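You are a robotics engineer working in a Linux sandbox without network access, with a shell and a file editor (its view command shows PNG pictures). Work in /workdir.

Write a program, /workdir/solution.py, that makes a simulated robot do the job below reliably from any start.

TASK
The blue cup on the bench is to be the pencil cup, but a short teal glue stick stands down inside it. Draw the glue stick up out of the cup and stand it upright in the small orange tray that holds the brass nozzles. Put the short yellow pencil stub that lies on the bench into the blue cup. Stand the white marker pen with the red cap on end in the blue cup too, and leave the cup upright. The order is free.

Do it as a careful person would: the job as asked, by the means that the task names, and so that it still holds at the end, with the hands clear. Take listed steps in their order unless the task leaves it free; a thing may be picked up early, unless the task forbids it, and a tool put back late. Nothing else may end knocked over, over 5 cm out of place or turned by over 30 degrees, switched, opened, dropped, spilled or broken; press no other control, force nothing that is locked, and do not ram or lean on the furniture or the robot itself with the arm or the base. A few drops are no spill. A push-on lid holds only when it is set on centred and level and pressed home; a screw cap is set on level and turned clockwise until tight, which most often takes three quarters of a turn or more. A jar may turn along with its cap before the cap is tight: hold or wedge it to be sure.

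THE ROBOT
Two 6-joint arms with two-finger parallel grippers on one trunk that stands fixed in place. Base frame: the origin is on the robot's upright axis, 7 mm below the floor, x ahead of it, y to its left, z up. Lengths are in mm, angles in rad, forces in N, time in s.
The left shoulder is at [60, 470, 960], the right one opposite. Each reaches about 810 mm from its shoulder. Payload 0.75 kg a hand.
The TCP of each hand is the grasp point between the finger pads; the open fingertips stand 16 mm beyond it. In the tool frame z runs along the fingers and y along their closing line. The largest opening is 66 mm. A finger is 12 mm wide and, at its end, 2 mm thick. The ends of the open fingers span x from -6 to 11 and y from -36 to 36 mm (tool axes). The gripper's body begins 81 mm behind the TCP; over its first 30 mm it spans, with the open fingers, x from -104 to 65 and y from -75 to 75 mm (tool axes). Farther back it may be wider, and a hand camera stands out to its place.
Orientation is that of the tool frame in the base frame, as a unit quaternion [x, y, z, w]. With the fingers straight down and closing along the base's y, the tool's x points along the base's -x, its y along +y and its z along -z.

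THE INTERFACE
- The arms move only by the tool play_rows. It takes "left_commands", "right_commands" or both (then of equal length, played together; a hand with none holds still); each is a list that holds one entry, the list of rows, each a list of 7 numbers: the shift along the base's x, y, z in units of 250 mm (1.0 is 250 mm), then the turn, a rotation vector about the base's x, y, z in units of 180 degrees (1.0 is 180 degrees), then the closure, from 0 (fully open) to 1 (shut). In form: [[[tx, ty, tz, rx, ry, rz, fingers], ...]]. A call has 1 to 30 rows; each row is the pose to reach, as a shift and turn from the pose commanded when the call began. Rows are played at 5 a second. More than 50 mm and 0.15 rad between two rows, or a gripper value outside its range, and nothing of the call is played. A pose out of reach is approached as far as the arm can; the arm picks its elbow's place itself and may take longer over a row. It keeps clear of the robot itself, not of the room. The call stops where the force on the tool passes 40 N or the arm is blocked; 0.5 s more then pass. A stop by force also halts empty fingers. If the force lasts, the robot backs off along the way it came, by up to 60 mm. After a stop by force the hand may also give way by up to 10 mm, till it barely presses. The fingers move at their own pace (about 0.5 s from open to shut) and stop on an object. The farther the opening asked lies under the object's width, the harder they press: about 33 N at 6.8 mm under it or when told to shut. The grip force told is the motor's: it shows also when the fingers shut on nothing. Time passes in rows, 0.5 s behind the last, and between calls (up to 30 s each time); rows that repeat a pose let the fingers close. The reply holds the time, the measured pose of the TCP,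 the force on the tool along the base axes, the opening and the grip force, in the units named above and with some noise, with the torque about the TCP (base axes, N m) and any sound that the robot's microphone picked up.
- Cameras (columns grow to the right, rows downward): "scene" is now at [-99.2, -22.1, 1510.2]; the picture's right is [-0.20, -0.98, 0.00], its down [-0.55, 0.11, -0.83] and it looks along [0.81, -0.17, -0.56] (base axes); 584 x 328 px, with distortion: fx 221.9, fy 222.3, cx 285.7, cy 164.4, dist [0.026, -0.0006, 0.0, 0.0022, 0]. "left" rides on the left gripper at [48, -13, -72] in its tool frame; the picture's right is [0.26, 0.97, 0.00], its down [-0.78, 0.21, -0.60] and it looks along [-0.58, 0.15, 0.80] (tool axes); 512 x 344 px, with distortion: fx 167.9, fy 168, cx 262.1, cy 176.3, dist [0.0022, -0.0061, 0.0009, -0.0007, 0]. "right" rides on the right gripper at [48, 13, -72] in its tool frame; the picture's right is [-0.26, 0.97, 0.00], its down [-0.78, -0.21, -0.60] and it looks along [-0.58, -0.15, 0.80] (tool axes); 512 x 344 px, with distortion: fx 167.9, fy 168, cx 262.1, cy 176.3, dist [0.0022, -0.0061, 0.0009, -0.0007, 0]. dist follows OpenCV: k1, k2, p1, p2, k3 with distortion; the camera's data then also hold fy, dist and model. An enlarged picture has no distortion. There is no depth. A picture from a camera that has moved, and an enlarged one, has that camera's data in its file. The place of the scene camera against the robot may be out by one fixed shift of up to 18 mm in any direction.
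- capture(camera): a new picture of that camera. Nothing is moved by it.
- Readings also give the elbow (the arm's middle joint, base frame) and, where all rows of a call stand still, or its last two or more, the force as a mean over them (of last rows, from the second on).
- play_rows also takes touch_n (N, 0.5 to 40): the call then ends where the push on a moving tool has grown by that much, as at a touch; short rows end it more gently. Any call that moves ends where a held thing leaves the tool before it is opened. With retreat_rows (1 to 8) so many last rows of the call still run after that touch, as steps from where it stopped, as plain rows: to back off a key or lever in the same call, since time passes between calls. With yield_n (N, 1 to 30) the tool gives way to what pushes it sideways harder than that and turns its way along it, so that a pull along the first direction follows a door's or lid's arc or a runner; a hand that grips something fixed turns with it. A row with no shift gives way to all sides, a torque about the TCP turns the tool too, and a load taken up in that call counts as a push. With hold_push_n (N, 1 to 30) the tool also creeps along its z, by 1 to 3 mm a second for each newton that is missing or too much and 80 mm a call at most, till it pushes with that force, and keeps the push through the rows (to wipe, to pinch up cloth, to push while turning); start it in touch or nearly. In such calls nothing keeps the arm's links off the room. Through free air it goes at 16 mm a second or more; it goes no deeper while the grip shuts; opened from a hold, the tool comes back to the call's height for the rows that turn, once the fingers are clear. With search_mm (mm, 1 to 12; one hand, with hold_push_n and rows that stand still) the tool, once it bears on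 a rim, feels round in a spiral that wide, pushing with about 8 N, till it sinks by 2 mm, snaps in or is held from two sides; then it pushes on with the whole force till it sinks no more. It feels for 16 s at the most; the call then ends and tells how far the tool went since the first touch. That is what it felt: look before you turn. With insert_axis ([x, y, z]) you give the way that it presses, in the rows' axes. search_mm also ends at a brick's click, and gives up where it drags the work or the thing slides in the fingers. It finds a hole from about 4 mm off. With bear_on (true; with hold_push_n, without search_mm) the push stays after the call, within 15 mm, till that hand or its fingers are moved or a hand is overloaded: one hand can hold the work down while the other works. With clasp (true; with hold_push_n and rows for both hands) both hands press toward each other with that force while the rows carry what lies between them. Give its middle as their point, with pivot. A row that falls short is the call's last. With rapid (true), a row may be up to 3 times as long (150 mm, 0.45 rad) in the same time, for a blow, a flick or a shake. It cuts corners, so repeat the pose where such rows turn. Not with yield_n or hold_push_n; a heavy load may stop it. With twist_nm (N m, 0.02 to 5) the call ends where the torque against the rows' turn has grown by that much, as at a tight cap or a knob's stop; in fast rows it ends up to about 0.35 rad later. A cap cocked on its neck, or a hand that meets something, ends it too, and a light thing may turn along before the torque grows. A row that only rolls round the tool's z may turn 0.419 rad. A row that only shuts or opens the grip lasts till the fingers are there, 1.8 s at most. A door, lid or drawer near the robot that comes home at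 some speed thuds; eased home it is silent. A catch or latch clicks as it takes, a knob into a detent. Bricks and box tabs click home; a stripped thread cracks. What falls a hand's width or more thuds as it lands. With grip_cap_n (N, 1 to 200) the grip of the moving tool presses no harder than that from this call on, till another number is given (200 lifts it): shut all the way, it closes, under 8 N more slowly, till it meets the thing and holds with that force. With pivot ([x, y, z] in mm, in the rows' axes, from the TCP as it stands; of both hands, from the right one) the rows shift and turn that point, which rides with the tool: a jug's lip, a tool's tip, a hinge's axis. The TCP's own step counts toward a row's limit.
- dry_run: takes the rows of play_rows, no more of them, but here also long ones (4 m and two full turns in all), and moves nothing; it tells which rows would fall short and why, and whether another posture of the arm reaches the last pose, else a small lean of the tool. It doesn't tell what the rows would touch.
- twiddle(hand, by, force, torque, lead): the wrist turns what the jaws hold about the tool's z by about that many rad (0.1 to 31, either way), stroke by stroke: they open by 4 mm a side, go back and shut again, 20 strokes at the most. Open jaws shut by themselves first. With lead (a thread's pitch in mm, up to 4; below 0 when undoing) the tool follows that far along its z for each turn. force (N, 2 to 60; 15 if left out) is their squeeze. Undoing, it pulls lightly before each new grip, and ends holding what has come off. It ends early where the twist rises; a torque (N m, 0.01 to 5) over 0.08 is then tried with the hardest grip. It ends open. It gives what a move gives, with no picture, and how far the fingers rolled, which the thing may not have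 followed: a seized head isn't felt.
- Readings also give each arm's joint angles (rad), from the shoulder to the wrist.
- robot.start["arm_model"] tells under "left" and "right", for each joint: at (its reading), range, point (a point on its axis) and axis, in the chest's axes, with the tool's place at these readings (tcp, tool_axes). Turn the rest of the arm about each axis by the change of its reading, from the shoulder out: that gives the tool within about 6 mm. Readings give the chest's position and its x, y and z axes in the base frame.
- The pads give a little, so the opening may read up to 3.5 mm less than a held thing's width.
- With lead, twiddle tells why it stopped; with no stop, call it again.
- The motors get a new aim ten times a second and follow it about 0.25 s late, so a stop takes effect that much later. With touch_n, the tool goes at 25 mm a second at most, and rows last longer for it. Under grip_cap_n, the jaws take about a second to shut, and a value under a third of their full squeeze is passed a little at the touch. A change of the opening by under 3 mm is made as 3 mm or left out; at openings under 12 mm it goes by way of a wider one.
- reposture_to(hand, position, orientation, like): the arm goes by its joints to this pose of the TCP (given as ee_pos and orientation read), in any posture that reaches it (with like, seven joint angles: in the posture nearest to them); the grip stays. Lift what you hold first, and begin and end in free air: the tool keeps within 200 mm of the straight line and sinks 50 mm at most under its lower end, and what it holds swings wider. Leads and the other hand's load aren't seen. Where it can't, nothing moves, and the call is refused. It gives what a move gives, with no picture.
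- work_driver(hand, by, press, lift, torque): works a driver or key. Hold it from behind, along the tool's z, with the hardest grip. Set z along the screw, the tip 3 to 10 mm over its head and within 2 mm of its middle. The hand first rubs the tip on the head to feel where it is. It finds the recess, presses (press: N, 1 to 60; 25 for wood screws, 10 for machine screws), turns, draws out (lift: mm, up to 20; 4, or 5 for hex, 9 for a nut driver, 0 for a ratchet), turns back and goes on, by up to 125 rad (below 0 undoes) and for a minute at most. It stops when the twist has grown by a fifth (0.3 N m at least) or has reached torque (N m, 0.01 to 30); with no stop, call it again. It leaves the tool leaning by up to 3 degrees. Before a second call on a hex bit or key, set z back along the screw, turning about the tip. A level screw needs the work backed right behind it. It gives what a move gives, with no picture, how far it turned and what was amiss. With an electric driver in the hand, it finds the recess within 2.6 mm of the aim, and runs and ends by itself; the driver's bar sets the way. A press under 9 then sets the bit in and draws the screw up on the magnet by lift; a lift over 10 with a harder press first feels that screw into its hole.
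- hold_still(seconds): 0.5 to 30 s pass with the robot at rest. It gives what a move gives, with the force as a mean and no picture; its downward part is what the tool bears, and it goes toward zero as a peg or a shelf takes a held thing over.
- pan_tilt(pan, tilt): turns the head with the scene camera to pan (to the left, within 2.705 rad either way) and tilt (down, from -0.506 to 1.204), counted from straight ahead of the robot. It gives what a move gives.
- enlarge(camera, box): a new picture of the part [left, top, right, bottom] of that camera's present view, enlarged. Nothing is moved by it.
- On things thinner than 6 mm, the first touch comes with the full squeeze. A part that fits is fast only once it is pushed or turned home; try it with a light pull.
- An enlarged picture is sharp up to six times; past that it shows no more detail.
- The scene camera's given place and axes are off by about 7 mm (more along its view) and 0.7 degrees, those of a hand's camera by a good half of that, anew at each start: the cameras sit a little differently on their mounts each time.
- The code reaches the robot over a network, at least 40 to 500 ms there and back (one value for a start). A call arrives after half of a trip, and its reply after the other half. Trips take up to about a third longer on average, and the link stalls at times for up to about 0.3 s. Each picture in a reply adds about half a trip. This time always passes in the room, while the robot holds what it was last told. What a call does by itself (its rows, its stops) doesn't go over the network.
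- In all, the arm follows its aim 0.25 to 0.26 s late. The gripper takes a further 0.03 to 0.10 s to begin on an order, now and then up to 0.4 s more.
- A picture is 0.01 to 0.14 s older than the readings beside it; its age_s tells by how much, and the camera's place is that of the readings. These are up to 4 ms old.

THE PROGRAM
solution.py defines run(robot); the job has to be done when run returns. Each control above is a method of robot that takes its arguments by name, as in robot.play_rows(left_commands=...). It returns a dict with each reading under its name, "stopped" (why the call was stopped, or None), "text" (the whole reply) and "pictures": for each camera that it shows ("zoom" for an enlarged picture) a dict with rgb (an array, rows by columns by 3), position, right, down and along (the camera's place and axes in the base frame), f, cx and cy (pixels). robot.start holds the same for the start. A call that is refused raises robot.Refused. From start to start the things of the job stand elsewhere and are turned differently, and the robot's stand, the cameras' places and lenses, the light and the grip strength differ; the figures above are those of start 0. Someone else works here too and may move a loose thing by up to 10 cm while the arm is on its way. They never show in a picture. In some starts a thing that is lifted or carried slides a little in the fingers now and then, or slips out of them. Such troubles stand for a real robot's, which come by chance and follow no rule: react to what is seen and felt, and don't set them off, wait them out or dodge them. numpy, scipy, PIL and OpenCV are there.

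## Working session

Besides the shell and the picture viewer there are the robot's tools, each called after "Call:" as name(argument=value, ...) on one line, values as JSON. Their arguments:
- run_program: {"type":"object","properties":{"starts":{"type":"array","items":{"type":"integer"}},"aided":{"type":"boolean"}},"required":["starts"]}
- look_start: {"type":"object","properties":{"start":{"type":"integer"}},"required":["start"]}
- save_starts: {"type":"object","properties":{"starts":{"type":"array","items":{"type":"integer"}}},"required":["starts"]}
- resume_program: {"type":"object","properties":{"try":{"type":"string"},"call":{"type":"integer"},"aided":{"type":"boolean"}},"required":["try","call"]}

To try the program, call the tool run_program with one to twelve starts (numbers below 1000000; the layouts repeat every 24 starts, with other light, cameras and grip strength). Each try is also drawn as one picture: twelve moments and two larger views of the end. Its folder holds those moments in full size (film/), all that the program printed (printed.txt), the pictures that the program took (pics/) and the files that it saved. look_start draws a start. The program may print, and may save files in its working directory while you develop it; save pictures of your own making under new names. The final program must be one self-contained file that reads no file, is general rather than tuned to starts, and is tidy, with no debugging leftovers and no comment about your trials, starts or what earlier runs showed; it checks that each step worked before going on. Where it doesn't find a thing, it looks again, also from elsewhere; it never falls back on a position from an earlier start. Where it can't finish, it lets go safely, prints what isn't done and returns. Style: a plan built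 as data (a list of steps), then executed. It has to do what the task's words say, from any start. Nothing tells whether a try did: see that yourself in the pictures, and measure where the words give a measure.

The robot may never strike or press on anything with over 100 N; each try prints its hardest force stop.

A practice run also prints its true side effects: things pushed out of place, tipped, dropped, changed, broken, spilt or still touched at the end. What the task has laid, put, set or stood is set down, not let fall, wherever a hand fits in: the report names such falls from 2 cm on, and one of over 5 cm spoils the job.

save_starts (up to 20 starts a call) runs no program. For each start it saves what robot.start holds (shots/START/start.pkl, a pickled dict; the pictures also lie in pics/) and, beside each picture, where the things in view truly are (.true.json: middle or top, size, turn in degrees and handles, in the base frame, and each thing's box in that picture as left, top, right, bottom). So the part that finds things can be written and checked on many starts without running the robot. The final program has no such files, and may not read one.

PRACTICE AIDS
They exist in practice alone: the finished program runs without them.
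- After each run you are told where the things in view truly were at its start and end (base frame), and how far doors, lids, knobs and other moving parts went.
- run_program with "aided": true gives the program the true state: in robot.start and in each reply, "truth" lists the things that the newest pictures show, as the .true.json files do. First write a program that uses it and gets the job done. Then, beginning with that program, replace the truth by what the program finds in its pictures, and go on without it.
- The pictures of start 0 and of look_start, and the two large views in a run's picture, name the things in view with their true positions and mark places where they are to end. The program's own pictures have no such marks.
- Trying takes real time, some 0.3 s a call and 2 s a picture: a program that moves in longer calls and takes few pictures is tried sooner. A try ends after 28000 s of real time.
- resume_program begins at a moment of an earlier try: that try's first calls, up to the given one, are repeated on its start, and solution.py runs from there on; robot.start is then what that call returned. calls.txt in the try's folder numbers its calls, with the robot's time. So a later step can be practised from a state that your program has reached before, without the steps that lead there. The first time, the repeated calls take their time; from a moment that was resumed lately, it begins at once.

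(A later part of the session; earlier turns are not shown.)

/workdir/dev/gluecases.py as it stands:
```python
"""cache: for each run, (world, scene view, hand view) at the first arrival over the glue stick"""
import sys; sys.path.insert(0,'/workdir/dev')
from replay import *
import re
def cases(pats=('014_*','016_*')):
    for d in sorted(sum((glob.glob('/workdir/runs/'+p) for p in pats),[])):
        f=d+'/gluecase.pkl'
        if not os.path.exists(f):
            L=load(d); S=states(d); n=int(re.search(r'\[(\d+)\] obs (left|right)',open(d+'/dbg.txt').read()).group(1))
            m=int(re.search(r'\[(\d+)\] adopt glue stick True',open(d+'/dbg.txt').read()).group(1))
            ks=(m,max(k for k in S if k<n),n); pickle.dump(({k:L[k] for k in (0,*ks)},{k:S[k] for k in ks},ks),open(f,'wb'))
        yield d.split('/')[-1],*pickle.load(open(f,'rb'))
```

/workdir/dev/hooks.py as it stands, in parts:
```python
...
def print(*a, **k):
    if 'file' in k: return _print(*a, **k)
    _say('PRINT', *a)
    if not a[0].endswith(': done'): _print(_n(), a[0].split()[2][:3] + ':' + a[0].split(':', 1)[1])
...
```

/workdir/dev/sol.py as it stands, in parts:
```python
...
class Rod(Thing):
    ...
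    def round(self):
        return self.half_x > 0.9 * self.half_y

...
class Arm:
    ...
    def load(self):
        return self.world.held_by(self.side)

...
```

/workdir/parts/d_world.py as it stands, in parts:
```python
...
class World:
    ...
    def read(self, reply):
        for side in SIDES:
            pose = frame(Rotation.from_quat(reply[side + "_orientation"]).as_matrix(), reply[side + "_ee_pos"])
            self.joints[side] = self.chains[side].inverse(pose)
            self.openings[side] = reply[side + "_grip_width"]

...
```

```bash
cd /workdir && cat dev/gluetest.py; cat dev/hooks.py; cat dev/draw.py; cat dev/logwrap.py
```

```text
import sys; sys.path.insert(0,'dev')
from gluecases import *
from sol import *
def rep(w,e,views):
    ok=e.seek_in(views,GLUE,CUP)
    if not ok: return 'FAIL'
    p=inv(w.pose(CUP))@w.pose(GLUE)
    return f'{norm(GLUE.spine(p)[1][:2]):.0f}/{100*w.fit(views[0],[GLUE]).matched.get(GLUE,0):.0f}'+('T' if tilt_of(p)>.1 else '')
A=[];B=[]
for name,L,S,ks in cases():
    class R: start=L[0][2]
    w,v=world_at(L,S,ks[0]); w.forget(GLUE); w.observe(v); A.append(rep(w,Eyes(R,w),[v]))
    _,vs=world_at(L,S,ks[1]); w,v=world_at(L,S,ks[2]); w.forget(GLUE); w.observe(v); B.append(rep(w,Eyes(R,w),[v,vs]))
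print('scene',*A);print('hand ',*B)
C=[]
if not os.path.exists('dev/first.pkl'):
    o=[]
    for d in sorted(glob.glob('runs/00[67]_start*')):
        L=load(d); o.append((L[0][2],[r for n,k,r in L if 'left_ee_pos' in r][-1],[p for n,kw,r in L[1:] for p in r['pictures'].values()][3]))
    pickle.dump(o,open('dev/first.pkl','wb'))
for st,r,p in pickle.load(open('dev/first.pkl','rb')):
    class R: start=st
    w=World(st); w.read(r); e=Eyes(R,w); v=w.view('scene',p); c=e.on_bench(v,CUP,960+np.arange(-130,-50,10)); w.level=c[0][1][2,3]; e.adopt([v],CUP,c[0][1])
    C.append(rep(w,e,[w.view('scene',p)]))
print('first',*C)


import os as _os, time as _t
exec_t0 = _t.process_time()
_dbg = open('dbg.txt', 'w'); _os.makedirs('ov', exist_ok=True)
np.set_printoptions(precision=1, suppress=True, linewidth=200)
def _n(): return len(globals().get('_LOG', [])) - 1
def _say(*a): print(f'[{_n()}]', *a, file=_dbg, flush=True)
_print = print
def print(*a, **k):
    if 'file' in k: return _print(*a, **k)
    _say('PRINT', *a)
    if not a[0].endswith(': done'): _print(_n(), a[0].split()[2][:3] + ':' + a[0].split(':', 1)[1])
def _ft(f): return f'strain {f.strain:.0f} ' + ' '.join(f'{t.name[:3]} {f.shown[t]:.2f}/{f.matched[t]:.2f}' for t in f.shown)
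def _save(w, v, text):
    cv2.imwrite(f'ov/{_n():03d}_{v.camera}.jpg', overlay(w, v, 2, f'{_n()} ' + text)[..., ::-1], [cv2.IMWRITE_JPEG_QUALITY, 85])
def _wrap(cls, name, after):
    old = getattr(cls, name)
    def f(self, *a, **k):
        r = old(self, *a, **k); after(self, r, *a, **k); return r
    setattr(cls, name, f)
def _obs(w, f, v, *a, **k): _say('obs', v.camera, _ft(f), f'bench {w.bench():.1f}'); _save(w, v, _ft(f))
_wrap(World, 'observe', _obs)
_STATES = {}
_view = World.view
def _view2(w, *a):
    _STATES[_n()] = deepcopy(dict(joints=w.joints,openings=w.openings,joints_at_look=w.joints_at_look,level=w.level,belief=vars(w.belief),berths={t.name:dict(vars(b),parent=getattr(b.parent,'name',b.parent)) for t,b in w.berths.items()},press=w.press))
    return _view(w, *a)
World.view = _view2
def _fit(w, f, *a, **k): w._last = f
_wrap(World, 'fit', _fit)
def _adopt(e, ok, v, t, pose, *a, **k):
    _say('adopt', t.name, ok, _ft(e.world._last), (e.world.pose(t) if ok else pose)[:3, 3], f'tilt {np.degrees(tilt_of(e.world.pose(t) if ok else pose)):.0f}'); _save(e.world, v[0], f'adopt {t.name} {ok}')
_wrap(Eyes, 'adopt', _adopt)
_wrap(Arm, 'grip', lambda a, r, o: _say('grip', a.side, round(o, 1), '->', a.opening))
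_wrap(Arm, 'resume', lambda a, r: _say('STOP', _LOG[-1][2]['stopped'][:90]))
_wrap(Arm, 'line', lambda a, r, *p, **k: _say(' line', a.side, a.tool[:3, 3], 'miss', a.tool[:3, 3] - p[-1][:3, 3]))
_wrap(Arm, 'travel', lambda a, r, q: _say(' travel', a.side, a.tool[:3, 3], np.round(q, 2).tolist()))
_wrap(Eyes, 'spot_press', lambda e, r: _say('press', e.world.press))
_wrap(Eyes, 'gauge_mount', lambda e, r, s, _: _say('mount', s, e.world.belief.of((s, 'mount'))[:3]))
_bg = best_grasp
def best_grasp(*a, **k):
    g = _bg(*a, **k); _say('GRASP', a[1].name, *((g.arm.side, round(g.cost, 1), round(g.opening, 1), 'slant', round(np.degrees(np.arcsin(-g.hold[2, 2])))) if g else ('NONE',))); return g
def overlay(w, v, K=2, text=''):
    im = cv2.resize(v.rgb, None, fx=K, fy=K, interpolation=cv2.INTER_CUBIC)
    m = cv2.resize(v.robot, None, fx=K, fy=K, interpolation=cv2.INTER_NEAREST)
    cv2.drawContours(im, cv2.findContours(m, cv2.RETR_LIST, cv2.CHAIN_APPROX_NONE)[0], -1, (90, 90, 160), 1)
    tr = [Track(w, v, t) for t in w.berths]
    for t in tr:
        line = t.outline(w.belief.mean)
        if not len(line): continue
        noise = 0.45 + 0.35 * line.scales
        hits, found = v.edges(line, 1 + 2.2 * np.median(noise), 0); found &= v.open_at(hits)
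        for p, f in zip(line.pixels, found):
            cv2.circle(im, tuple(np.round(((p + .5) * K - .5) * 16).astype(int).tolist()), 16, (0, 255, 0) if f else (255, 0, 255), -1, cv2.LINE_AA, 4)
    for i, l in enumerate(text.split('\n')):
        cv2.putText(im, l, (4, 14 + 15 * i), 0, .45, (0, 0, 0), 3); cv2.putText(im, l, (4, 14 + 15 * i), 0, .45, (255, 255, 0), 1)
    return im


import pickle as _pickle, time as _time, traceback as _tb
class _Logged:
    def __init__(self, robot):
        self._r = robot; self.start = robot.start; self.Refused = robot.Refused
        self.log = [('start', {}, self._pack(robot.start))]
    def _pack(self, r):
        r = dict(r); r['pictures'] = {k: dict(p, rgb=cv2.imencode('.png', p['rgb'])[1].tobytes()) for k, p in r.get('pictures', {}).items()}
        return r
    def __getattr__(self, name):
        def f(**kw):
            try:
                r = getattr(self._r, name)(**kw)
            except self._r.Refused as e:
                self.log.append((name, kw, {'refused': str(e), 'pictures': {}})); raise
            self.log.append((name, kw, self._pack(r)))
            return r
        return f
_run = run
def run(robot):
    w = _Logged(robot)
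    globals()['_LOG'] = w.log
    try:
        _run(w)
    except Exception as e:
        _say('CRASH', _tb.format_exc()); _print('CRASH', repr(e)[:80])
    finally:
        _pickle.dump(w.log, open('log.pkl', 'wb')); _pickle.dump(_STATES, open('states.pkl', 'wb'))
```

Call:
run_program(starts=[102,103,104,105,106,107,108,109,110,111,112,113], aided=true)

```text
start 102: the program ran to its end; ended at 240 s after 158 calls; force stops 0; side effects: none; picture: runs/023_start102/film.png
truly, at the start (base frame, mm): glue stick middle [547.0, 23.0, 927.0], turned -129.0 degrees; screw tray top [538.0, 267.0, 872.0], turned 63.0 degrees; carpenter pencil middle [433.0, 115.0, 873.0], turned -136.0 degrees; printed cup middle [547.0, 23.0, 907.0], turned -129.0 degrees; marker pen middle [567.0, -138.0, 878.0], turned 117.0 degrees; screw tray middle [538.0, 267.0, 882.0], turned 63.0 degrees
truly, at the end (base frame, mm): glue stick middle [511.0, 250.0, 922.0], turned -144.0 degrees; carpenter pencil middle [565.0, 10.0, 909.0], turned 49.0 degrees; printed cup middle [549.0, 22.0, 907.0], turned -131.0 degrees; marker pen middle [537.0, 30.0, 946.0], turned 45.0 degrees; screw tray middle [538.0, 267.0, 882.0], turned 63.0 degrees; brass nozzle middle [539.0, 252.0, 877.0], turned 53.0 degrees; press ram middle [709.0, 408.0, 1032.0], slid to -0.0 (shut 0.0, open 62.0)
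truly, parts that move: press ram slides from 0 (shut) to 62 (open) mm: -0 at the start, -0 to -0 on the way, -0 at the end; press lever turns from 0 (shut) to 110 (open) degrees: -0 at the start, -0 to -0 on the way, -0 at the end

start 103: the program ran to its end; ended at 240 s after 159 calls; force stops 0; side effects: none; picture: runs/023_start103/film.png
truly, at the start (base frame, mm): glue stick middle [541.0, 64.0, 926.0], turned -134.0 degrees; screw tray top [578.0, 307.0, 872.0], turned -125.0 degrees; carpenter pencil middle [478.0, 137.0, 872.0], turned -9.0 degrees; printed cup middle [541.0, 64.0, 906.0], turned -134.0 degrees; marker pen middle [485.0, 5.0, 878.0], turned -33.0 degrees; screw tray middle [578.0, 307.0, 881.0], turned -125.0 degrees; ball bearing middle [639.0, 151.0, 872.0], turned -134.0 degrees
truly, at the end (base frame, mm): glue stick middle [607.0, 321.0, 921.0], turned -99.0 degrees; screw tray top [578.0, 307.0, 872.0], turned -125.0 degrees; carpenter pencil middle [561.0, 60.0, 908.0], turned -108.0 degrees; printed cup middle [541.0, 65.0, 906.0], turned -134.0 degrees; marker pen middle [531.0, 68.0, 945.0], turned -15.0 degrees; brass nozzle middle [565.0, 301.0, 877.0], turned -135.0 degrees; brass nozzle middle [579.0, 322.0, 877.0], turned -135.0 degrees; screw tray middle [578.0, 307.0, 881.0], turned -125.0 degrees
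truly, parts that move: press ram slides from 0 (shut) to 62 (open) mm: -0 at the start, -0 to -0 on the way, -0 at the end; press lever turns from 0 (shut) to 110 (open) degrees: -0 at the start, -0 to -0 on the way, -0 at the end

start 104: the program ran to its end; ended at 225 s after 159 calls; force stops 0; side effects: none; picture: runs/023_start104/film.png
truly, at the start (base frame, mm): glue stick middle [504.0, -10.0, 926.0], turned -128.0 degrees; screw tray top [450.0, 192.0, 871.0], turned -85.0 degrees; carpenter pencil middle [454.0, -77.0, 872.0], turned 13.0 degrees; printed cup middle [504.0, -10.0, 906.0], turned -128.0 degrees; marker pen middle [511.0, -165.0, 878.0], turned 22.0 degrees; screw tray middle [450.0, 192.0, 881.0], turned -85.0 degrees; ball bearing middle [592.0, 86.0, 872.0], turned -128.0 degrees; ball bearing middle [623.0, 61.0, 872.0], turned -128.0 degrees
truly, at the end (base frame, mm): glue stick middle [465.0, 218.0, 921.0], turned -164.0 degrees; screw tray top [450.0, 192.0, 871.0], turned -85.0 degrees; carpenter pencil middle [520.0, 6.0, 908.0], turned 139.0 degrees; printed cup middle [506.0, -8.0, 906.0], turned -129.0 degrees; marker pen middle [498.0, -18.0, 945.0], turned -78.0 degrees; press ram middle [657.0, 378.0, 1031.0], slid to -0.0 (shut 0.0, open 62.0); screw tray middle [450.0, 192.0, 881.0], turned -85.0 degrees; brass nozzle middle [444.0, 179.0, 877.0], turned -95.0 degrees; press lever middle [712.0, 389.0, 1129.0], turned to -0.0 degrees (shut 0.0, open 110.0); cleaning cloth middle [439.0, 360.0, 734.0], its own corners [[504.0, 452.0, 656.0], [365.0, 272.0, 663.0], [379.0, 271.0, 664.0], [513.0, 454.0, 670.0]], 9% lying open
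truly, parts that move: press ram slides from 0 (shut) to 62 (open) mm: -0 at the start, -0 to -0 on the way, -0 at the end; press lever turns from 0 (shut) to 110 (open) degrees: -0 at the start, -0 to -0 on the way, -0 at the end

start 105: the program ran to its end; ended at 250 s after 184 calls; force stops 0; side effects: none; picture: runs/023_start105/film.png
truly, at the start (base frame, mm): glue stick middle [550.0, 89.0, 919.0], turned -132.0 degrees; screw tray top [505.0, 237.0, 864.0], turned 130.0 degrees; carpenter pencil middle [439.0, 186.0, 865.0], turned 60.0 degrees; printed cup middle [550.0, 89.0, 899.0], turned -132.0 degrees; marker pen middle [595.0, -101.0, 870.0], turned -163.0 degrees; screw tray middle [505.0, 237.0, 874.0], turned 130.0 degrees; ball bearing middle [645.0, 178.0, 865.0], turned -132.0 degrees
truly, at the end (base frame, mm): glue stick middle [508.0, 205.0, 914.0], turned -84.0 degrees; screw tray top [505.0, 237.0, 864.0], turned 130.0 degrees; carpenter pencil middle [566.0, 75.0, 901.0], turned -131.0 degrees; printed cup middle [550.0, 89.0, 899.0], turned -132.0 degrees; marker pen middle [540.0, 96.0, 938.0], turned 37.0 degrees; brass nozzle middle [503.0, 251.0, 869.0], turned 120.0 degrees; screw tray middle [505.0, 237.0, 874.0], turned 130.0 degrees; brass nozzle middle [519.0, 232.0, 869.0], turned 120.0 degrees
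truly, parts that move: press ram slides from 0 (shut) to 62 (open) mm: -0 at the start, -0 to -0 on the way, -0 at the end; press lever turns from 0 (shut) to 110 (open) degrees: -0 at the start, -0 to -0 on the way, -0 at the end
131 mar: the marker pen slipped out of the fingers

start 106: the program ran to its end; ended at 221 s after 174 calls; force stops 0; side effects: none; picture: runs/023_start106/film.png
truly, at the start (base frame, mm): glue stick middle [519.0, -11.0, 917.0], turned -136.0 degrees; screw tray top [579.0, 253.0, 862.0], turned 65.0 degrees; carpenter pencil middle [445.0, 42.0, 863.0], turned -143.0 degrees; printed cup middle [519.0, -11.0, 897.0], turned -136.0 degrees; marker pen middle [620.0, -133.0, 869.0], turned 42.0 degrees; screw tray middle [579.0, 253.0, 872.0], turned 65.0 degrees; ball bearing middle [620.0, 72.0, 863.0], turned -136.0 degrees
truly, at the end (base frame, mm): glue stick middle [563.0, 259.0, 912.0], turned -95.0 degrees; screw tray top [579.0, 253.0, 862.0], turned 65.0 degrees; carpenter pencil middle [533.0, -25.0, 899.0], turned 44.0 degrees; printed cup middle [519.0, -11.0, 897.0], turned -136.0 degrees; marker pen middle [508.0, 2.0, 936.0], turned 48.0 degrees; screw tray middle [579.0, 253.0, 872.0], turned 65.0 degrees
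truly, parts that move: press ram slides from 0 (shut) to 62 (open) mm: -0 at the start, -0 to -0 on the way, -0 at the end; press lever turns from 0 (shut) to 110 (open) degrees: -0 at the start, -0 to -0 on the way, -0 at the end
121 mar: the marker pen is not where it was

start 107: the program ran to its end; ended at 257 s after 196 calls; force stops 0; side effects: none; picture: runs/023_start107/film.png
truly, at the start (base frame, mm): glue stick middle [519.0, -6.0, 910.0], turned -134.0 degrees; screw tray top [580.0, 292.0, 855.0], turned -159.0 degrees; carpenter pencil middle [467.0, 113.0, 856.0], turned 116.0 degrees; printed cup middle [519.0, -6.0, 890.0], turned -134.0 degrees; marker pen middle [609.0, -254.0, 861.0], turned 11.0 degrees; ball bearing middle [616.0, 82.0, 856.0], turned -134.0 degrees; screw tray middle [580.0, 292.0, 865.0], turned -159.0 degrees
truly, at the end (base frame, mm): glue stick middle [612.0, 288.0, 905.0], turned -65.0 degrees; screw tray top [580.0, 292.0, 855.0], turned -159.0 degrees; carpenter pencil middle [536.0, -26.0, 892.0], turned -136.0 degrees; printed cup middle [523.0, -9.0, 890.0], turned -137.0 degrees; marker pen middle [517.0, 2.0, 929.0], turned 21.0 degrees; screw tray middle [580.0, 292.0, 865.0], turned -159.0 degrees
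truly, parts that move: press ram slides from 0 (shut) to 62 (open) mm: -0 at the start, -0 to -0 on the way, -0 at the end; press lever turns from 0 (shut) to 110 (open) degrees: -0 at the start, -0 to -0 on the way, -0 at the end
79 pen: the pencil stub is not where it was
121 pen: the pencil stub doesn't reach the floor of the cup

start 108: the program ran to its end; ended at 217 s after 161 calls; force stops 0; side effects: none; picture: runs/023_start108/film.png
truly, at the start (base frame, mm): glue stick middle [532.0, 23.0, 926.0], turned -134.0 degrees; screw tray top [491.0, 115.0, 872.0], turned -133.0 degrees; carpenter pencil middle [426.0, 30.0, 872.0], turned 110.0 degrees; printed cup middle [532.0, 23.0, 906.0], turned -134.0 degrees; marker pen middle [621.0, -118.0, 878.0], turned -139.0 degrees; screw tray middle [491.0, 115.0, 881.0], turned -133.0 degrees; ball bearing middle [630.0, 109.0, 872.0], turned -134.0 degrees; ball bearing middle [659.0, 81.0, 872.0], turned -134.0 degrees
truly, at the end (base frame, mm): glue stick middle [519.0, 123.0, 921.0], turned -107.0 degrees; screw tray top [491.0, 115.0, 872.0], turned -133.0 degrees; carpenter pencil middle [549.0, 5.0, 909.0], turned -137.0 degrees; printed cup middle [535.0, 21.0, 906.0], turned -137.0 degrees; marker pen middle [531.0, 30.0, 945.0], turned -34.0 degrees
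truly, parts that move: press ram slides from 0 (shut) to 62 (open) mm: -0 at the start, -0 to -0 on the way, -0 at the end; press lever turns from 0 (shut) to 110 (open) degrees: -0 at the start, -0 to -0 on the way, -0 at the end

start 109: the program ran to its end; ended at 212 s after 163 calls; force stops 0; side effects: none; picture: runs/023_start109/film.png
truly, at the start (base frame, mm): glue stick middle [554.0, 6.0, 926.0], turned -94.0 degrees; screw tray top [382.0, 106.0, 871.0], turned 78.0 degrees; carpenter pencil middle [482.0, -8.0, 871.0], turned 15.0 degrees; printed cup middle [554.0, 6.0, 906.0], turned -94.0 degrees; marker pen middle [629.0, -119.0, 877.0], turned 33.0 degrees; screw tray middle [382.0, 106.0, 881.0], turned 78.0 degrees; brass nozzle middle [387.0, 93.0, 876.0], turned 68.0 degrees; brass nozzle middle [392.0, 117.0, 876.0], turned 68.0 degrees; press ram middle [465.0, 414.0, 1031.0], slid to -0.0 (shut 0.0, open 62.0); ball bearing middle [574.0, 135.0, 872.0], turned -94.0 degrees; sanding block middle [546.0, 287.0, 883.0], turned -94.0 degrees; printed wheel middle [589.0, 204.0, 874.0], turned -94.0 degrees; press lever middle [505.0, 454.0, 1128.0], turned to -0.0 degrees (shut 0.0, open 110.0); ball bearing middle [614.0, 132.0, 872.0], turned -94.0 degrees; cleaning cloth middle [294.0, 278.0, 734.0], its own corners [[297.0, 390.0, 655.0], [281.0, 163.0, 662.0], [294.0, 171.0, 663.0], [304.0, 397.0, 670.0]], 9% lying open
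truly, at the end (base frame, mm): glue stick middle [359.0, 84.0, 921.0], turned -26.0 degrees; screw tray top [382.0, 107.0, 871.0], turned 78.0 degrees; carpenter pencil middle [568.0, -8.0, 908.0], turned -136.0 degrees; printed cup middle [555.0, 7.0, 906.0], turned -93.0 degrees; marker pen middle [548.0, 20.0, 945.0], turned 64.0 degrees; press ram middle [465.0, 414.0, 1031.0], slid to -0.0 (shut 0.0, open 62.0); press lever middle [505.0, 454.0, 1128.0], turned to -0.0 degrees (shut 0.0, open 110.0); sanding block middle [546.0, 287.0, 883.0], turned -94.0 degrees; steel cup middle [635.0, 401.0, 898.0], turned -94.0 degrees; brass nozzle middle [392.0, 117.0, 876.0], turned 68.0 degrees; cleaning cloth middle [294.0, 278.0, 734.0], its own corners [[297.0, 390.0, 655.0], [281.0, 163.0, 662.0], [294.0, 171.0, 663.0], [304.0, 397.0, 670.0]], 9% lying open; screw tray middle [382.0, 107.0, 881.0], turned 78.0 degrees; lid middle [704.0, 516.0, 1032.0], turned -4.0 degrees
truly, parts that move: press ram slides from 0 (shut) to 62 (open) mm: -0 at the start, -0 to -0 on the way, -0 at the end; press lever turns from 0 (shut) to 110 (open) degrees: -0 at the start, -0 to -0 on the way, -0 at the end

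start 110: the program ran to its end; ended at 198 s after 162 calls; force stops 0; side effects: none; picture: runs/023_start110/film.png
truly, at the start (base frame, mm): glue stick middle [528.0, 44.0, 916.0], turned -130.0 degrees; screw tray top [497.0, 256.0, 862.0], turned 134.0 degrees; carpenter pencil middle [318.0, 101.0, 862.0], turned 174.0 degrees; printed cup middle [528.0, 44.0, 896.0], turned -130.0 degrees; marker pen middle [628.0, -130.0, 868.0], turned 137.0 degrees; screw tray middle [497.0, 256.0, 871.0], turned 134.0 degrees; brass nozzle middle [494.0, 270.0, 867.0], turned 124.0 degrees; ball bearing middle [620.0, 137.0, 862.0], turned -130.0 degrees; ball bearing middle [650.0, 112.0, 862.0], turned -130.0 degrees; printed wheel middle [672.0, 185.0, 865.0], turned -130.0 degrees
truly, at the end (base frame, mm): glue stick middle [484.0, 243.0, 911.0], turned -155.0 degrees; screw tray top [497.0, 256.0, 862.0], turned 134.0 degrees; carpenter pencil middle [542.0, 30.0, 898.0], turned 44.0 degrees; printed cup middle [529.0, 44.0, 896.0], turned -130.0 degrees; marker pen middle [518.0, 50.0, 935.0], turned -145.0 degrees; screw tray middle [497.0, 256.0, 871.0], turned 134.0 degrees; press ram middle [693.0, 428.0, 1021.0], slid to -0.0 (shut 0.0, open 62.0)
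truly, parts that move: press ram slides from 0 (shut) to 62 (open) mm: -0 at the start, -0 to -0 on the way, -0 at the end; press lever turns from 0 (shut) to 110 (open) degrees: -0 at the start, -0 to -0 on the way, -0 at the end

start 111: the program ran to its end; ended at 227 s after 159 calls; force stops 0; side effects: none; picture: runs/023_start111/film.png
truly, at the start (base frame, mm): glue stick middle [526.0, -39.0, 924.0], turned -137.0 degrees; screw tray top [452.0, 63.0, 870.0], turned 40.0 degrees; carpenter pencil middle [389.0, 5.0, 870.0], turned 67.0 degrees; printed cup middle [526.0, -39.0, 904.0], turned -137.0 degrees; marker pen middle [578.0, -291.0, 876.0], turned 98.0 degrees; brass nozzle middle [447.0, 50.0, 875.0], turned 30.0 degrees; screw tray middle [452.0, 63.0, 879.0], turned 40.0 degrees; brass nozzle middle [466.0, 66.0, 875.0], turned 30.0 degrees; ball bearing middle [627.0, 43.0, 870.0], turned -137.0 degrees; ball bearing middle [654.0, 14.0, 870.0], turned -137.0 degrees
truly, at the end (base frame, mm): glue stick middle [421.0, 63.0, 919.0], turned -130.0 degrees; carpenter pencil middle [542.0, -24.0, 906.0], turned -43.0 degrees; printed cup middle [528.0, -38.0, 904.0], turned -138.0 degrees; marker pen middle [517.0, -46.0, 943.0], turned 28.0 degrees
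truly, parts that move: press ram slides from 0 (shut) to 62 (open) mm: -0 at the start, -0 to -0 on the way, -0 at the end

start 112: the program ran to its end; ended at 210 s after 168 calls; force stops 0; side effects: none; picture: runs/023_start112/film.png
truly, at the start (base frame, mm): glue stick middle [511.0, -27.0, 926.0], turned -139.0 degrees; screw tray top [591.0, 225.0, 872.0], turned 38.0 degrees; carpenter pencil middle [350.0, 92.0, 872.0], turned -57.0 degrees; printed cup middle [511.0, -27.0, 906.0], turned -139.0 degrees; marker pen middle [622.0, -249.0, 878.0], turned -24.0 degrees; screw tray middle [591.0, 225.0, 881.0], turned 38.0 degrees; ball bearing middle [616.0, 50.0, 872.0], turned -139.0 degrees
truly, at the end (base frame, mm): glue stick middle [562.0, 222.0, 921.0], turned -101.0 degrees; carpenter pencil middle [526.0, -14.0, 908.0], turned 131.0 degrees; printed cup middle [513.0, -27.0, 906.0], turned -139.0 degrees; marker pen middle [502.0, -34.0, 945.0], turned -18.0 degrees
truly, parts that move: press ram slides from 0 (shut) to 62 (open) mm: -0 at the start, -0 to -0 on the way, -0 at the end; press lever turns from 0 (shut) to 110 (open) degrees: -0 at the start, -0 to -0 on the way, -0 at the end

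start 113: the program ran to its end; ended at 266 s after 179 calls; force stops 0; side effects: none; picture: runs/023_start113/film.png
truly, at the start (base frame, mm): glue stick middle [546.0, 5.0, 923.0], turned -130.0 degrees; screw tray top [527.0, 202.0, 868.0], turned 128.0 degrees; carpenter pencil middle [365.0, 86.0, 869.0], turned -19.0 degrees; printed cup middle [546.0, 5.0, 903.0], turned -130.0 degrees; marker pen middle [550.0, -96.0, 874.0], turned -45.0 degrees; screw tray middle [527.0, 202.0, 878.0], turned 128.0 degrees
truly, at the end (base frame, mm): glue stick middle [529.0, 170.0, 918.0], turned -162.0 degrees; screw tray top [527.0, 202.0, 868.0], turned 128.0 degrees; carpenter pencil middle [561.0, -10.0, 905.0], turned -131.0 degrees; printed cup middle [547.0, 4.0, 903.0], turned -131.0 degrees; marker pen middle [538.0, 12.0, 942.0], turned 50.0 degrees; brass nozzle middle [525.0, 217.0, 873.0], turned 118.0 degrees; screw tray middle [527.0, 202.0, 878.0], turned 128.0 degrees; brass nozzle middle [541.0, 197.0, 873.0], turned 118.0 degrees
truly, parts that move: press ram slides from 0 (shut) to 62 (open) mm: -0 at the start, -0 to -0 on the way, -0 at the end; press lever turns from 0 (shut) to 110 (open) degrees: -0 at the start, -0 to -0 on the way, -0 at the end
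79 pen: the pencil stub is not where it was
```

```bash
cd /workdir; cat dev/score.py; python3 dev/score.py 023; cat dev/d.sh; dev/d.sh 023_start107 100 140
```

```text
"""one line per aided run: final truth of the three rods, bench error, moves, stops"""
import sys,re,pickle,glob
import numpy as np
for d in sorted(glob.glob(f'/workdir/runs/{sys.argv[1]}*'),key=lambda d:int(d.split('start')[1])):
    L=pickle.load(open(d+'/log.pkl','rb')); T={}; notes=[]
    for i,(n,kw,r) in enumerate(L):
        for t in r.get('truth',[]):
            if 'size' in t and 'centre' in t: T[t['name']]=t
        for l in r.get('text','').split('\n') if n=='play_rows' else []:
            if not re.match(r'(t:|left_|right_|chest|head pan|(left|right) joints allow|stops so|hardest)',l): notes.append(f'{i} {l[:70]}')
    g=open(d+'/dbg.txt').read(); b=re.findall(r'bench (\d+\.\d)',g)
    out=d.split('start')[1]
    if 'printed cup' in T:
        out+=f" dz {float(b[-1])-T['printed cup']['foot_top_z'][0]:.0f} tilts "+' '.join(str(T.get(k,{}).get('tilt')) for k in('glue stick','carpenter pencil','marker pen'))
    print(out,'grips',*re.findall(r'grip \w+ 0 -> ([\d.]+)',g),'|',' ; '.join(notes[:4]))
102 dz -0 tilts 0 69 90 grips 22.1 11.7 15.3 | 
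103 dz 1 tilts 0 70 90 grips 23.2 11.9 15.7 | 
104 dz 0 tilts 0 70 90 grips 23.3 11.9 15.6 | 
105 dz -0 tilts 0 72 89 grips 23.6 12.0 19.0 18.8 | 131 stopped in row 6 (right hand): the held thing left the tool; the comma
106 dz -0 tilts 0 71 90 grips 23.3 11.9 15.5 | 
107 dz 1 tilts 0 72 90 grips 23.3 12.0 15.6 | 
108 dz -2 tilts 0 72 90 grips 23.0 11.9 19.1 | 
109 dz -1 tilts 0 70 90 grips 23.5 11.9 15.6 | 
110 dz 1 tilts 0 69 91 grips 23.7 12.0 18.9 | 
111 dz 4 tilts 0 71 90 grips 23.2 11.8 19.3 | 
112 dz 1 tilts 0 68 90 grips 23.2 11.9 15.7 | 
113 dz 1 tilts 0 70 90 grips 23.2 11.9 16.8 | 
#!/bin/bash
# d.sh RUNSUFFIX from to
d=$(ls -d /workdir/runs/*$1 | tail -1)
awk -v a=$2 -v b=$3 '{n=substr($1,2)+0; if(n>=a&&n<=b) print}' $d/dbg.txt | sed 's/  */ /g' | cut -c1-${4:-130}
[100] grip left 25.0 -> 25.2
[101] line left [468.4 46.8 870.9] miss [ 0.1 -0.4 -0.9]
[102] line left [470.6 48.4 867.3] miss [-0.8 -0.2 3.4]
[103] line left [470.5 48.3 867.3] miss [-0.9 -0.3 6.3]
[104] line left [471.1 47.4 867.2] miss [ 0.6 -0.9 0.9]
[105] grip left 0 -> 12.0
[106] line left [471.6 48.7 885.7] miss [-0.4 0.8 -6.7]
[108] travel left [ 477.6 9.2 1033.1] [0.84, 0.5, 1.14, -0.05, 0.84, 0.16]
[109] obs scene strain 1 cup 0.93/0.98 mar 0.57/1.00 pen 0.50/0.87 bench 852.9
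[110] obs left strain 2 cup 0.75/0.98 mar 1.00/0.85 pen 0.72/1.00 bench 853.2
[111] travel left [ 523. -20.4 1012.8] [0.82, 0.7, 0.87, -0.02, 0.85, -0.1]
[112] obs scene strain 0 tra 0.22/0.92 cup 0.87/1.00 mar 0.77/0.98 pen 0.35/1.00 bench 853.2
[113] obs left strain 0 cup 0.37/1.00 mar 1.00/0.75 pen 0.72/1.00 bench 853.3
[114] line left [ 525.5 -19.9 1003.4] miss [0.5 1.4 0.2]
[115] line left [530.9 -25.1 940.6] miss [0.3 1.6 0. ]
[116] obs scene strain 0 cup 0.62/1.00 bench 853.3
[117] obs left strain 1 cup 0.52/0.94 pen 0.67/0.97 bench 853.5
[118] line left [531.2 -26.9 932.9] miss [-0.1 0.8 -1.4]
[119] line left [531.4 -28.2 928.6] miss [ 0.1 -0.5 3.3]
[120] line left [531.1 -30.3 928.6] miss [-0.2 -2.6 6.4]
[121] line left [530.5 -32.4 935.4] miss [-0.6 -2. 7.7]
[121] PRINT put the pencil stub into the cup: the pencil stub doesn't reach the floor of the cup
[122] line left [ 528. -33.2 1016.2] miss [-2.4 -1.6 -3.5]
[123] line left [ 529.5 -33.7 1097.2] miss [ 1.5 -0.4 -4. ]
[125] travel left [ 279. 436.2 1134.4] [0.1, -0.49, 1.8, 0.0, 1.75, 0.0]
[126] obs scene strain 1 cup 1.00/1.00 bench 853.7
[128] travel left [ 478.7 29.8 1027.2] [0.84, 0.43, 1.27, -0.13, 0.76, -0.07]
[129] obs scene strain 2 tra 0.15/1.00 cup 1.00/1.00 mar 0.37/1.00 pen 0.17/1.00 bench 853.7
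[130] obs left strain 1 cup 0.73/0.95 mar 1.00/0.82 pen 0.73/1.00 bench 853.6
[131] travel left [ 524.2 -20.4 1010. ] [0.81, 0.7, 0.88, 0.01, 0.81, -0.12]
[132] obs scene strain 1 tra 0.20/1.00 cup 0.87/1.00 mar 0.77/0.98 pen 0.38/1.00 bench 853.6
[133] obs left strain 0 cup 0.35/1.00 mar 1.00/0.82 pen 0.75/1.00 bench 853.7
[134] line left [ 526. -23.2 1005.2] miss [-0.2 -0.5 2.1]
[135] line left [530.2 -26.6 939.4] miss [-0. 0.3 -1.2]
[136] obs scene strain 0 cup 0.60/1.00 mar 0.10/1.00 bench 853.7
[137] obs left strain 1 cup 0.50/0.93 pen 0.52/0.97 bench 853.7
[138] line left [531.9 -28.7 933. ] miss [ 0.7 -0.7 -0.7]
[139] line left [533.5 -30.8 928.9] miss [ 2.3 -2.7 4.1]
[140] line left [533.4 -31.1 928.9] miss [-0.1 -0.3 1. ]
```

View /workdir/runs/023_start107/film.png

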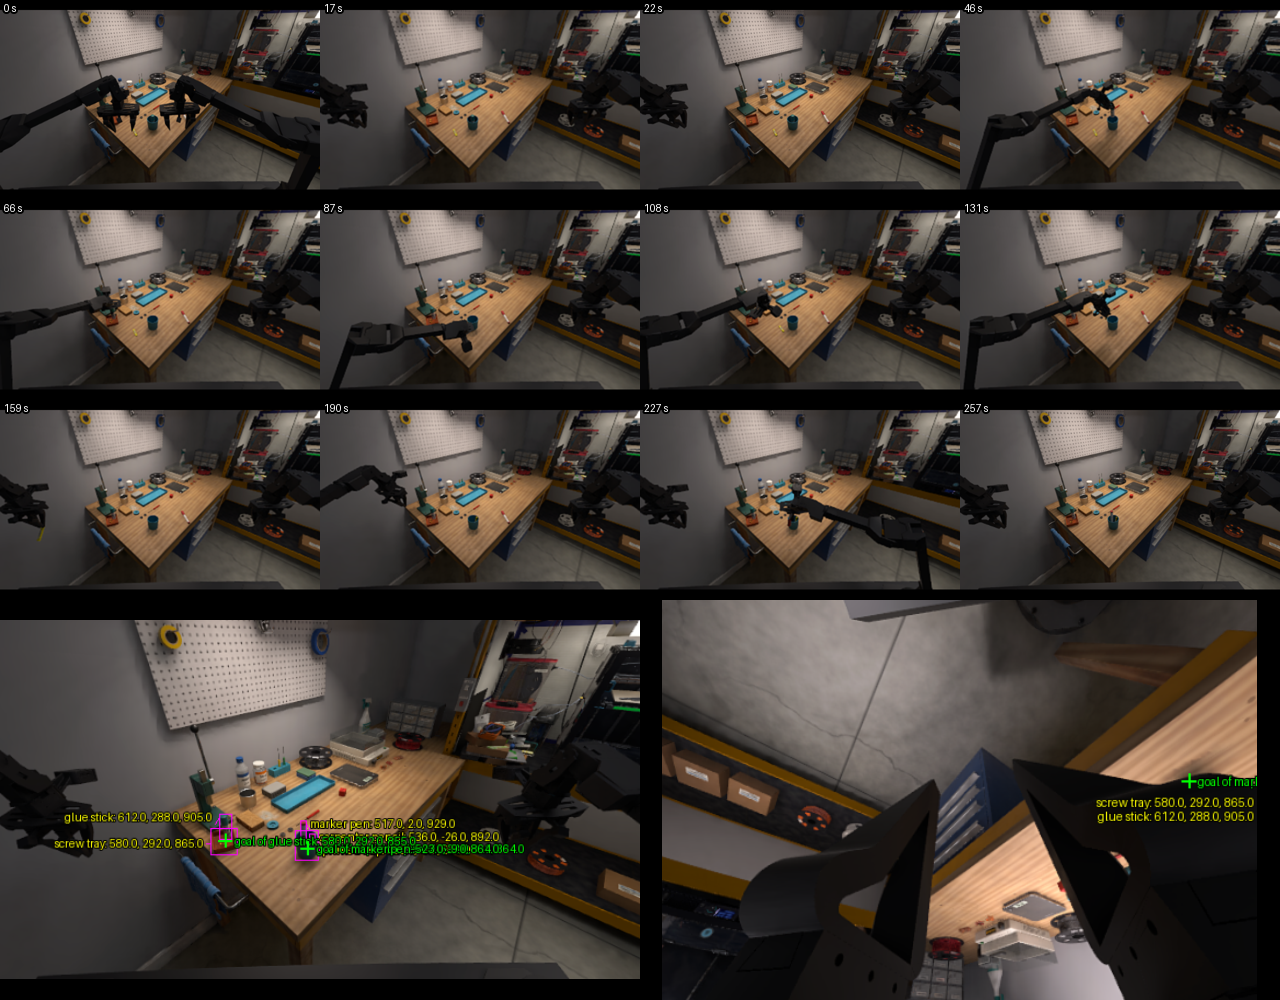

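```bash
cd /workdir && cat > /tmp/j.py <<'E'
import sys,pickle,glob,re
import numpy as np
np.set_printoptions(precision=3,suppress=True,linewidth=200)
L=pickle.load(open('runs/023_start107/log.pkl','rb'))
for i in list(range(118,123))+[138,139,140]:
    n,kw,r=L[i]
    rows=np.array(kw['left_commands'][0])
    print(i,r['left_ee_pos'],r['left_joint angles'],r['left_force'],'rows',len(rows),np.round(rows[0,:3]*250,1),np.round(rows[-1,:3]*250,1))
E
python3 /tmp/j.py
cat > /tmp/k.py <<'E'
import glob,re
import numpy as np
# rise on the last line before each grip that follows a touch-down
out=[]
for d in sorted(glob.glob('runs/01[4678]_*')+glob.glob('runs/023_*')):
    ls=open(d+'/dbg.txt').read().split('\n')
    for i,l in enumerate(ls):
        if ' grip ' in l and ' line ' in ls[i-1] and ' line ' in ls[i-2]:
            f=lambda s:[float(x) for x in re.findall(r'-?\d+\.\d*',s.split('line')[1])]
            a,b=f(ls[i-2]),f(ls[i-1])
            if a[5]>3.3: out.append((round(b[2]-a[2],1),d[5:],l[:6]))
print(len(out),np.percentile([o[0] for o in out],[0,10,50,90,97,100]));print(sorted(out)[-10:])
E
python3 /tmp/k.py
```

```text
118 [530.3, -22.2, 926.0] [0.815, 0.927, 0.0, 0.634, -0.026, 1.026, -0.087] [-24.6, 27.8, -5.6] rows 4 [-1.9 -1.1 -0.6] [-1.  -2.9 -6.4]
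119 [530.5, -23.6, 921.7] [0.817, 0.934, 0.0, 0.635, -0.028, 1.018, -0.086] [-10.3, 12.2, 3.7] rows 5 [-0.8  1.  -5.9] [ -0.3   0.4 -13.5]
120 [530.2, -25.7, 921.8] [0.819, 0.942, 0.0, 0.618, -0.03, 1.025, -0.08] [9.4, -7.0, 0.5] rows 5 [-0.3 -0.8  3.3] [ 0.1 -1.3 23.9]
121 [529.8, -27.6, 928.5] [0.822, 0.944, 0.0, 0.593, -0.031, 1.042, -0.079] [-0.3, 3.1, -3.4] rows 3 [-0.2 -2.1  7. ] [-0.5 -1.7  5.5]
122 [528.2, -29.1, 1009.7] [0.824, 0.892, 0.0, 0.457, -0.028, 1.143, -0.066] [25.8, -27.7, 6.9] rows 11 [-0.3 -2.   8.3] [-0.6  3.2 93.3]
138 [530.2, -26.4, 925.3] [0.808, 0.846, 0.0, 0.826, 0.017, 0.82, -0.12] [7.5, -5.6, 6.5] rows 3 [-3.4 -0.8 -6.4] [ -2.7  -2.6 -11.4]
139 [531.5, -28.8, 921.1] [0.81, 0.848, 0.0, 0.843, 0.017, 0.782, -0.126] [15.4, -16.6, 11.1] rows 6 [ 0.2 -0.2 -0.2] [-0.4  0.6 -9.4]
140 [531.4, -29.1, 921.1] [0.81, 0.848, 0.0, 0.841, 0.019, 0.782, -0.131] [-17.3, 18.8, 1.1] rows 3 [ 1.9 -3.2  5.1] [ 1.7 -2.9  4.2]
239 [-4.8 -0.2  0.   0.2  0.5  1.6]
[(0.4, '017_start55', '[130] '), (0.5, '016_start21', '[157] '), (0.5, '023_start106', '[146] '), (0.6, '016_start49', '[94] g'), (0.6, '017_start51', '[134] '), (0.7, '018_start61', '[149] '), (0.9, '014_start10', '[144] '), (0.9, '016_start21', '[113] '), (1.0, '023_start107', '[185] '), (1.6, '014_start16', '[107] ')]
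```

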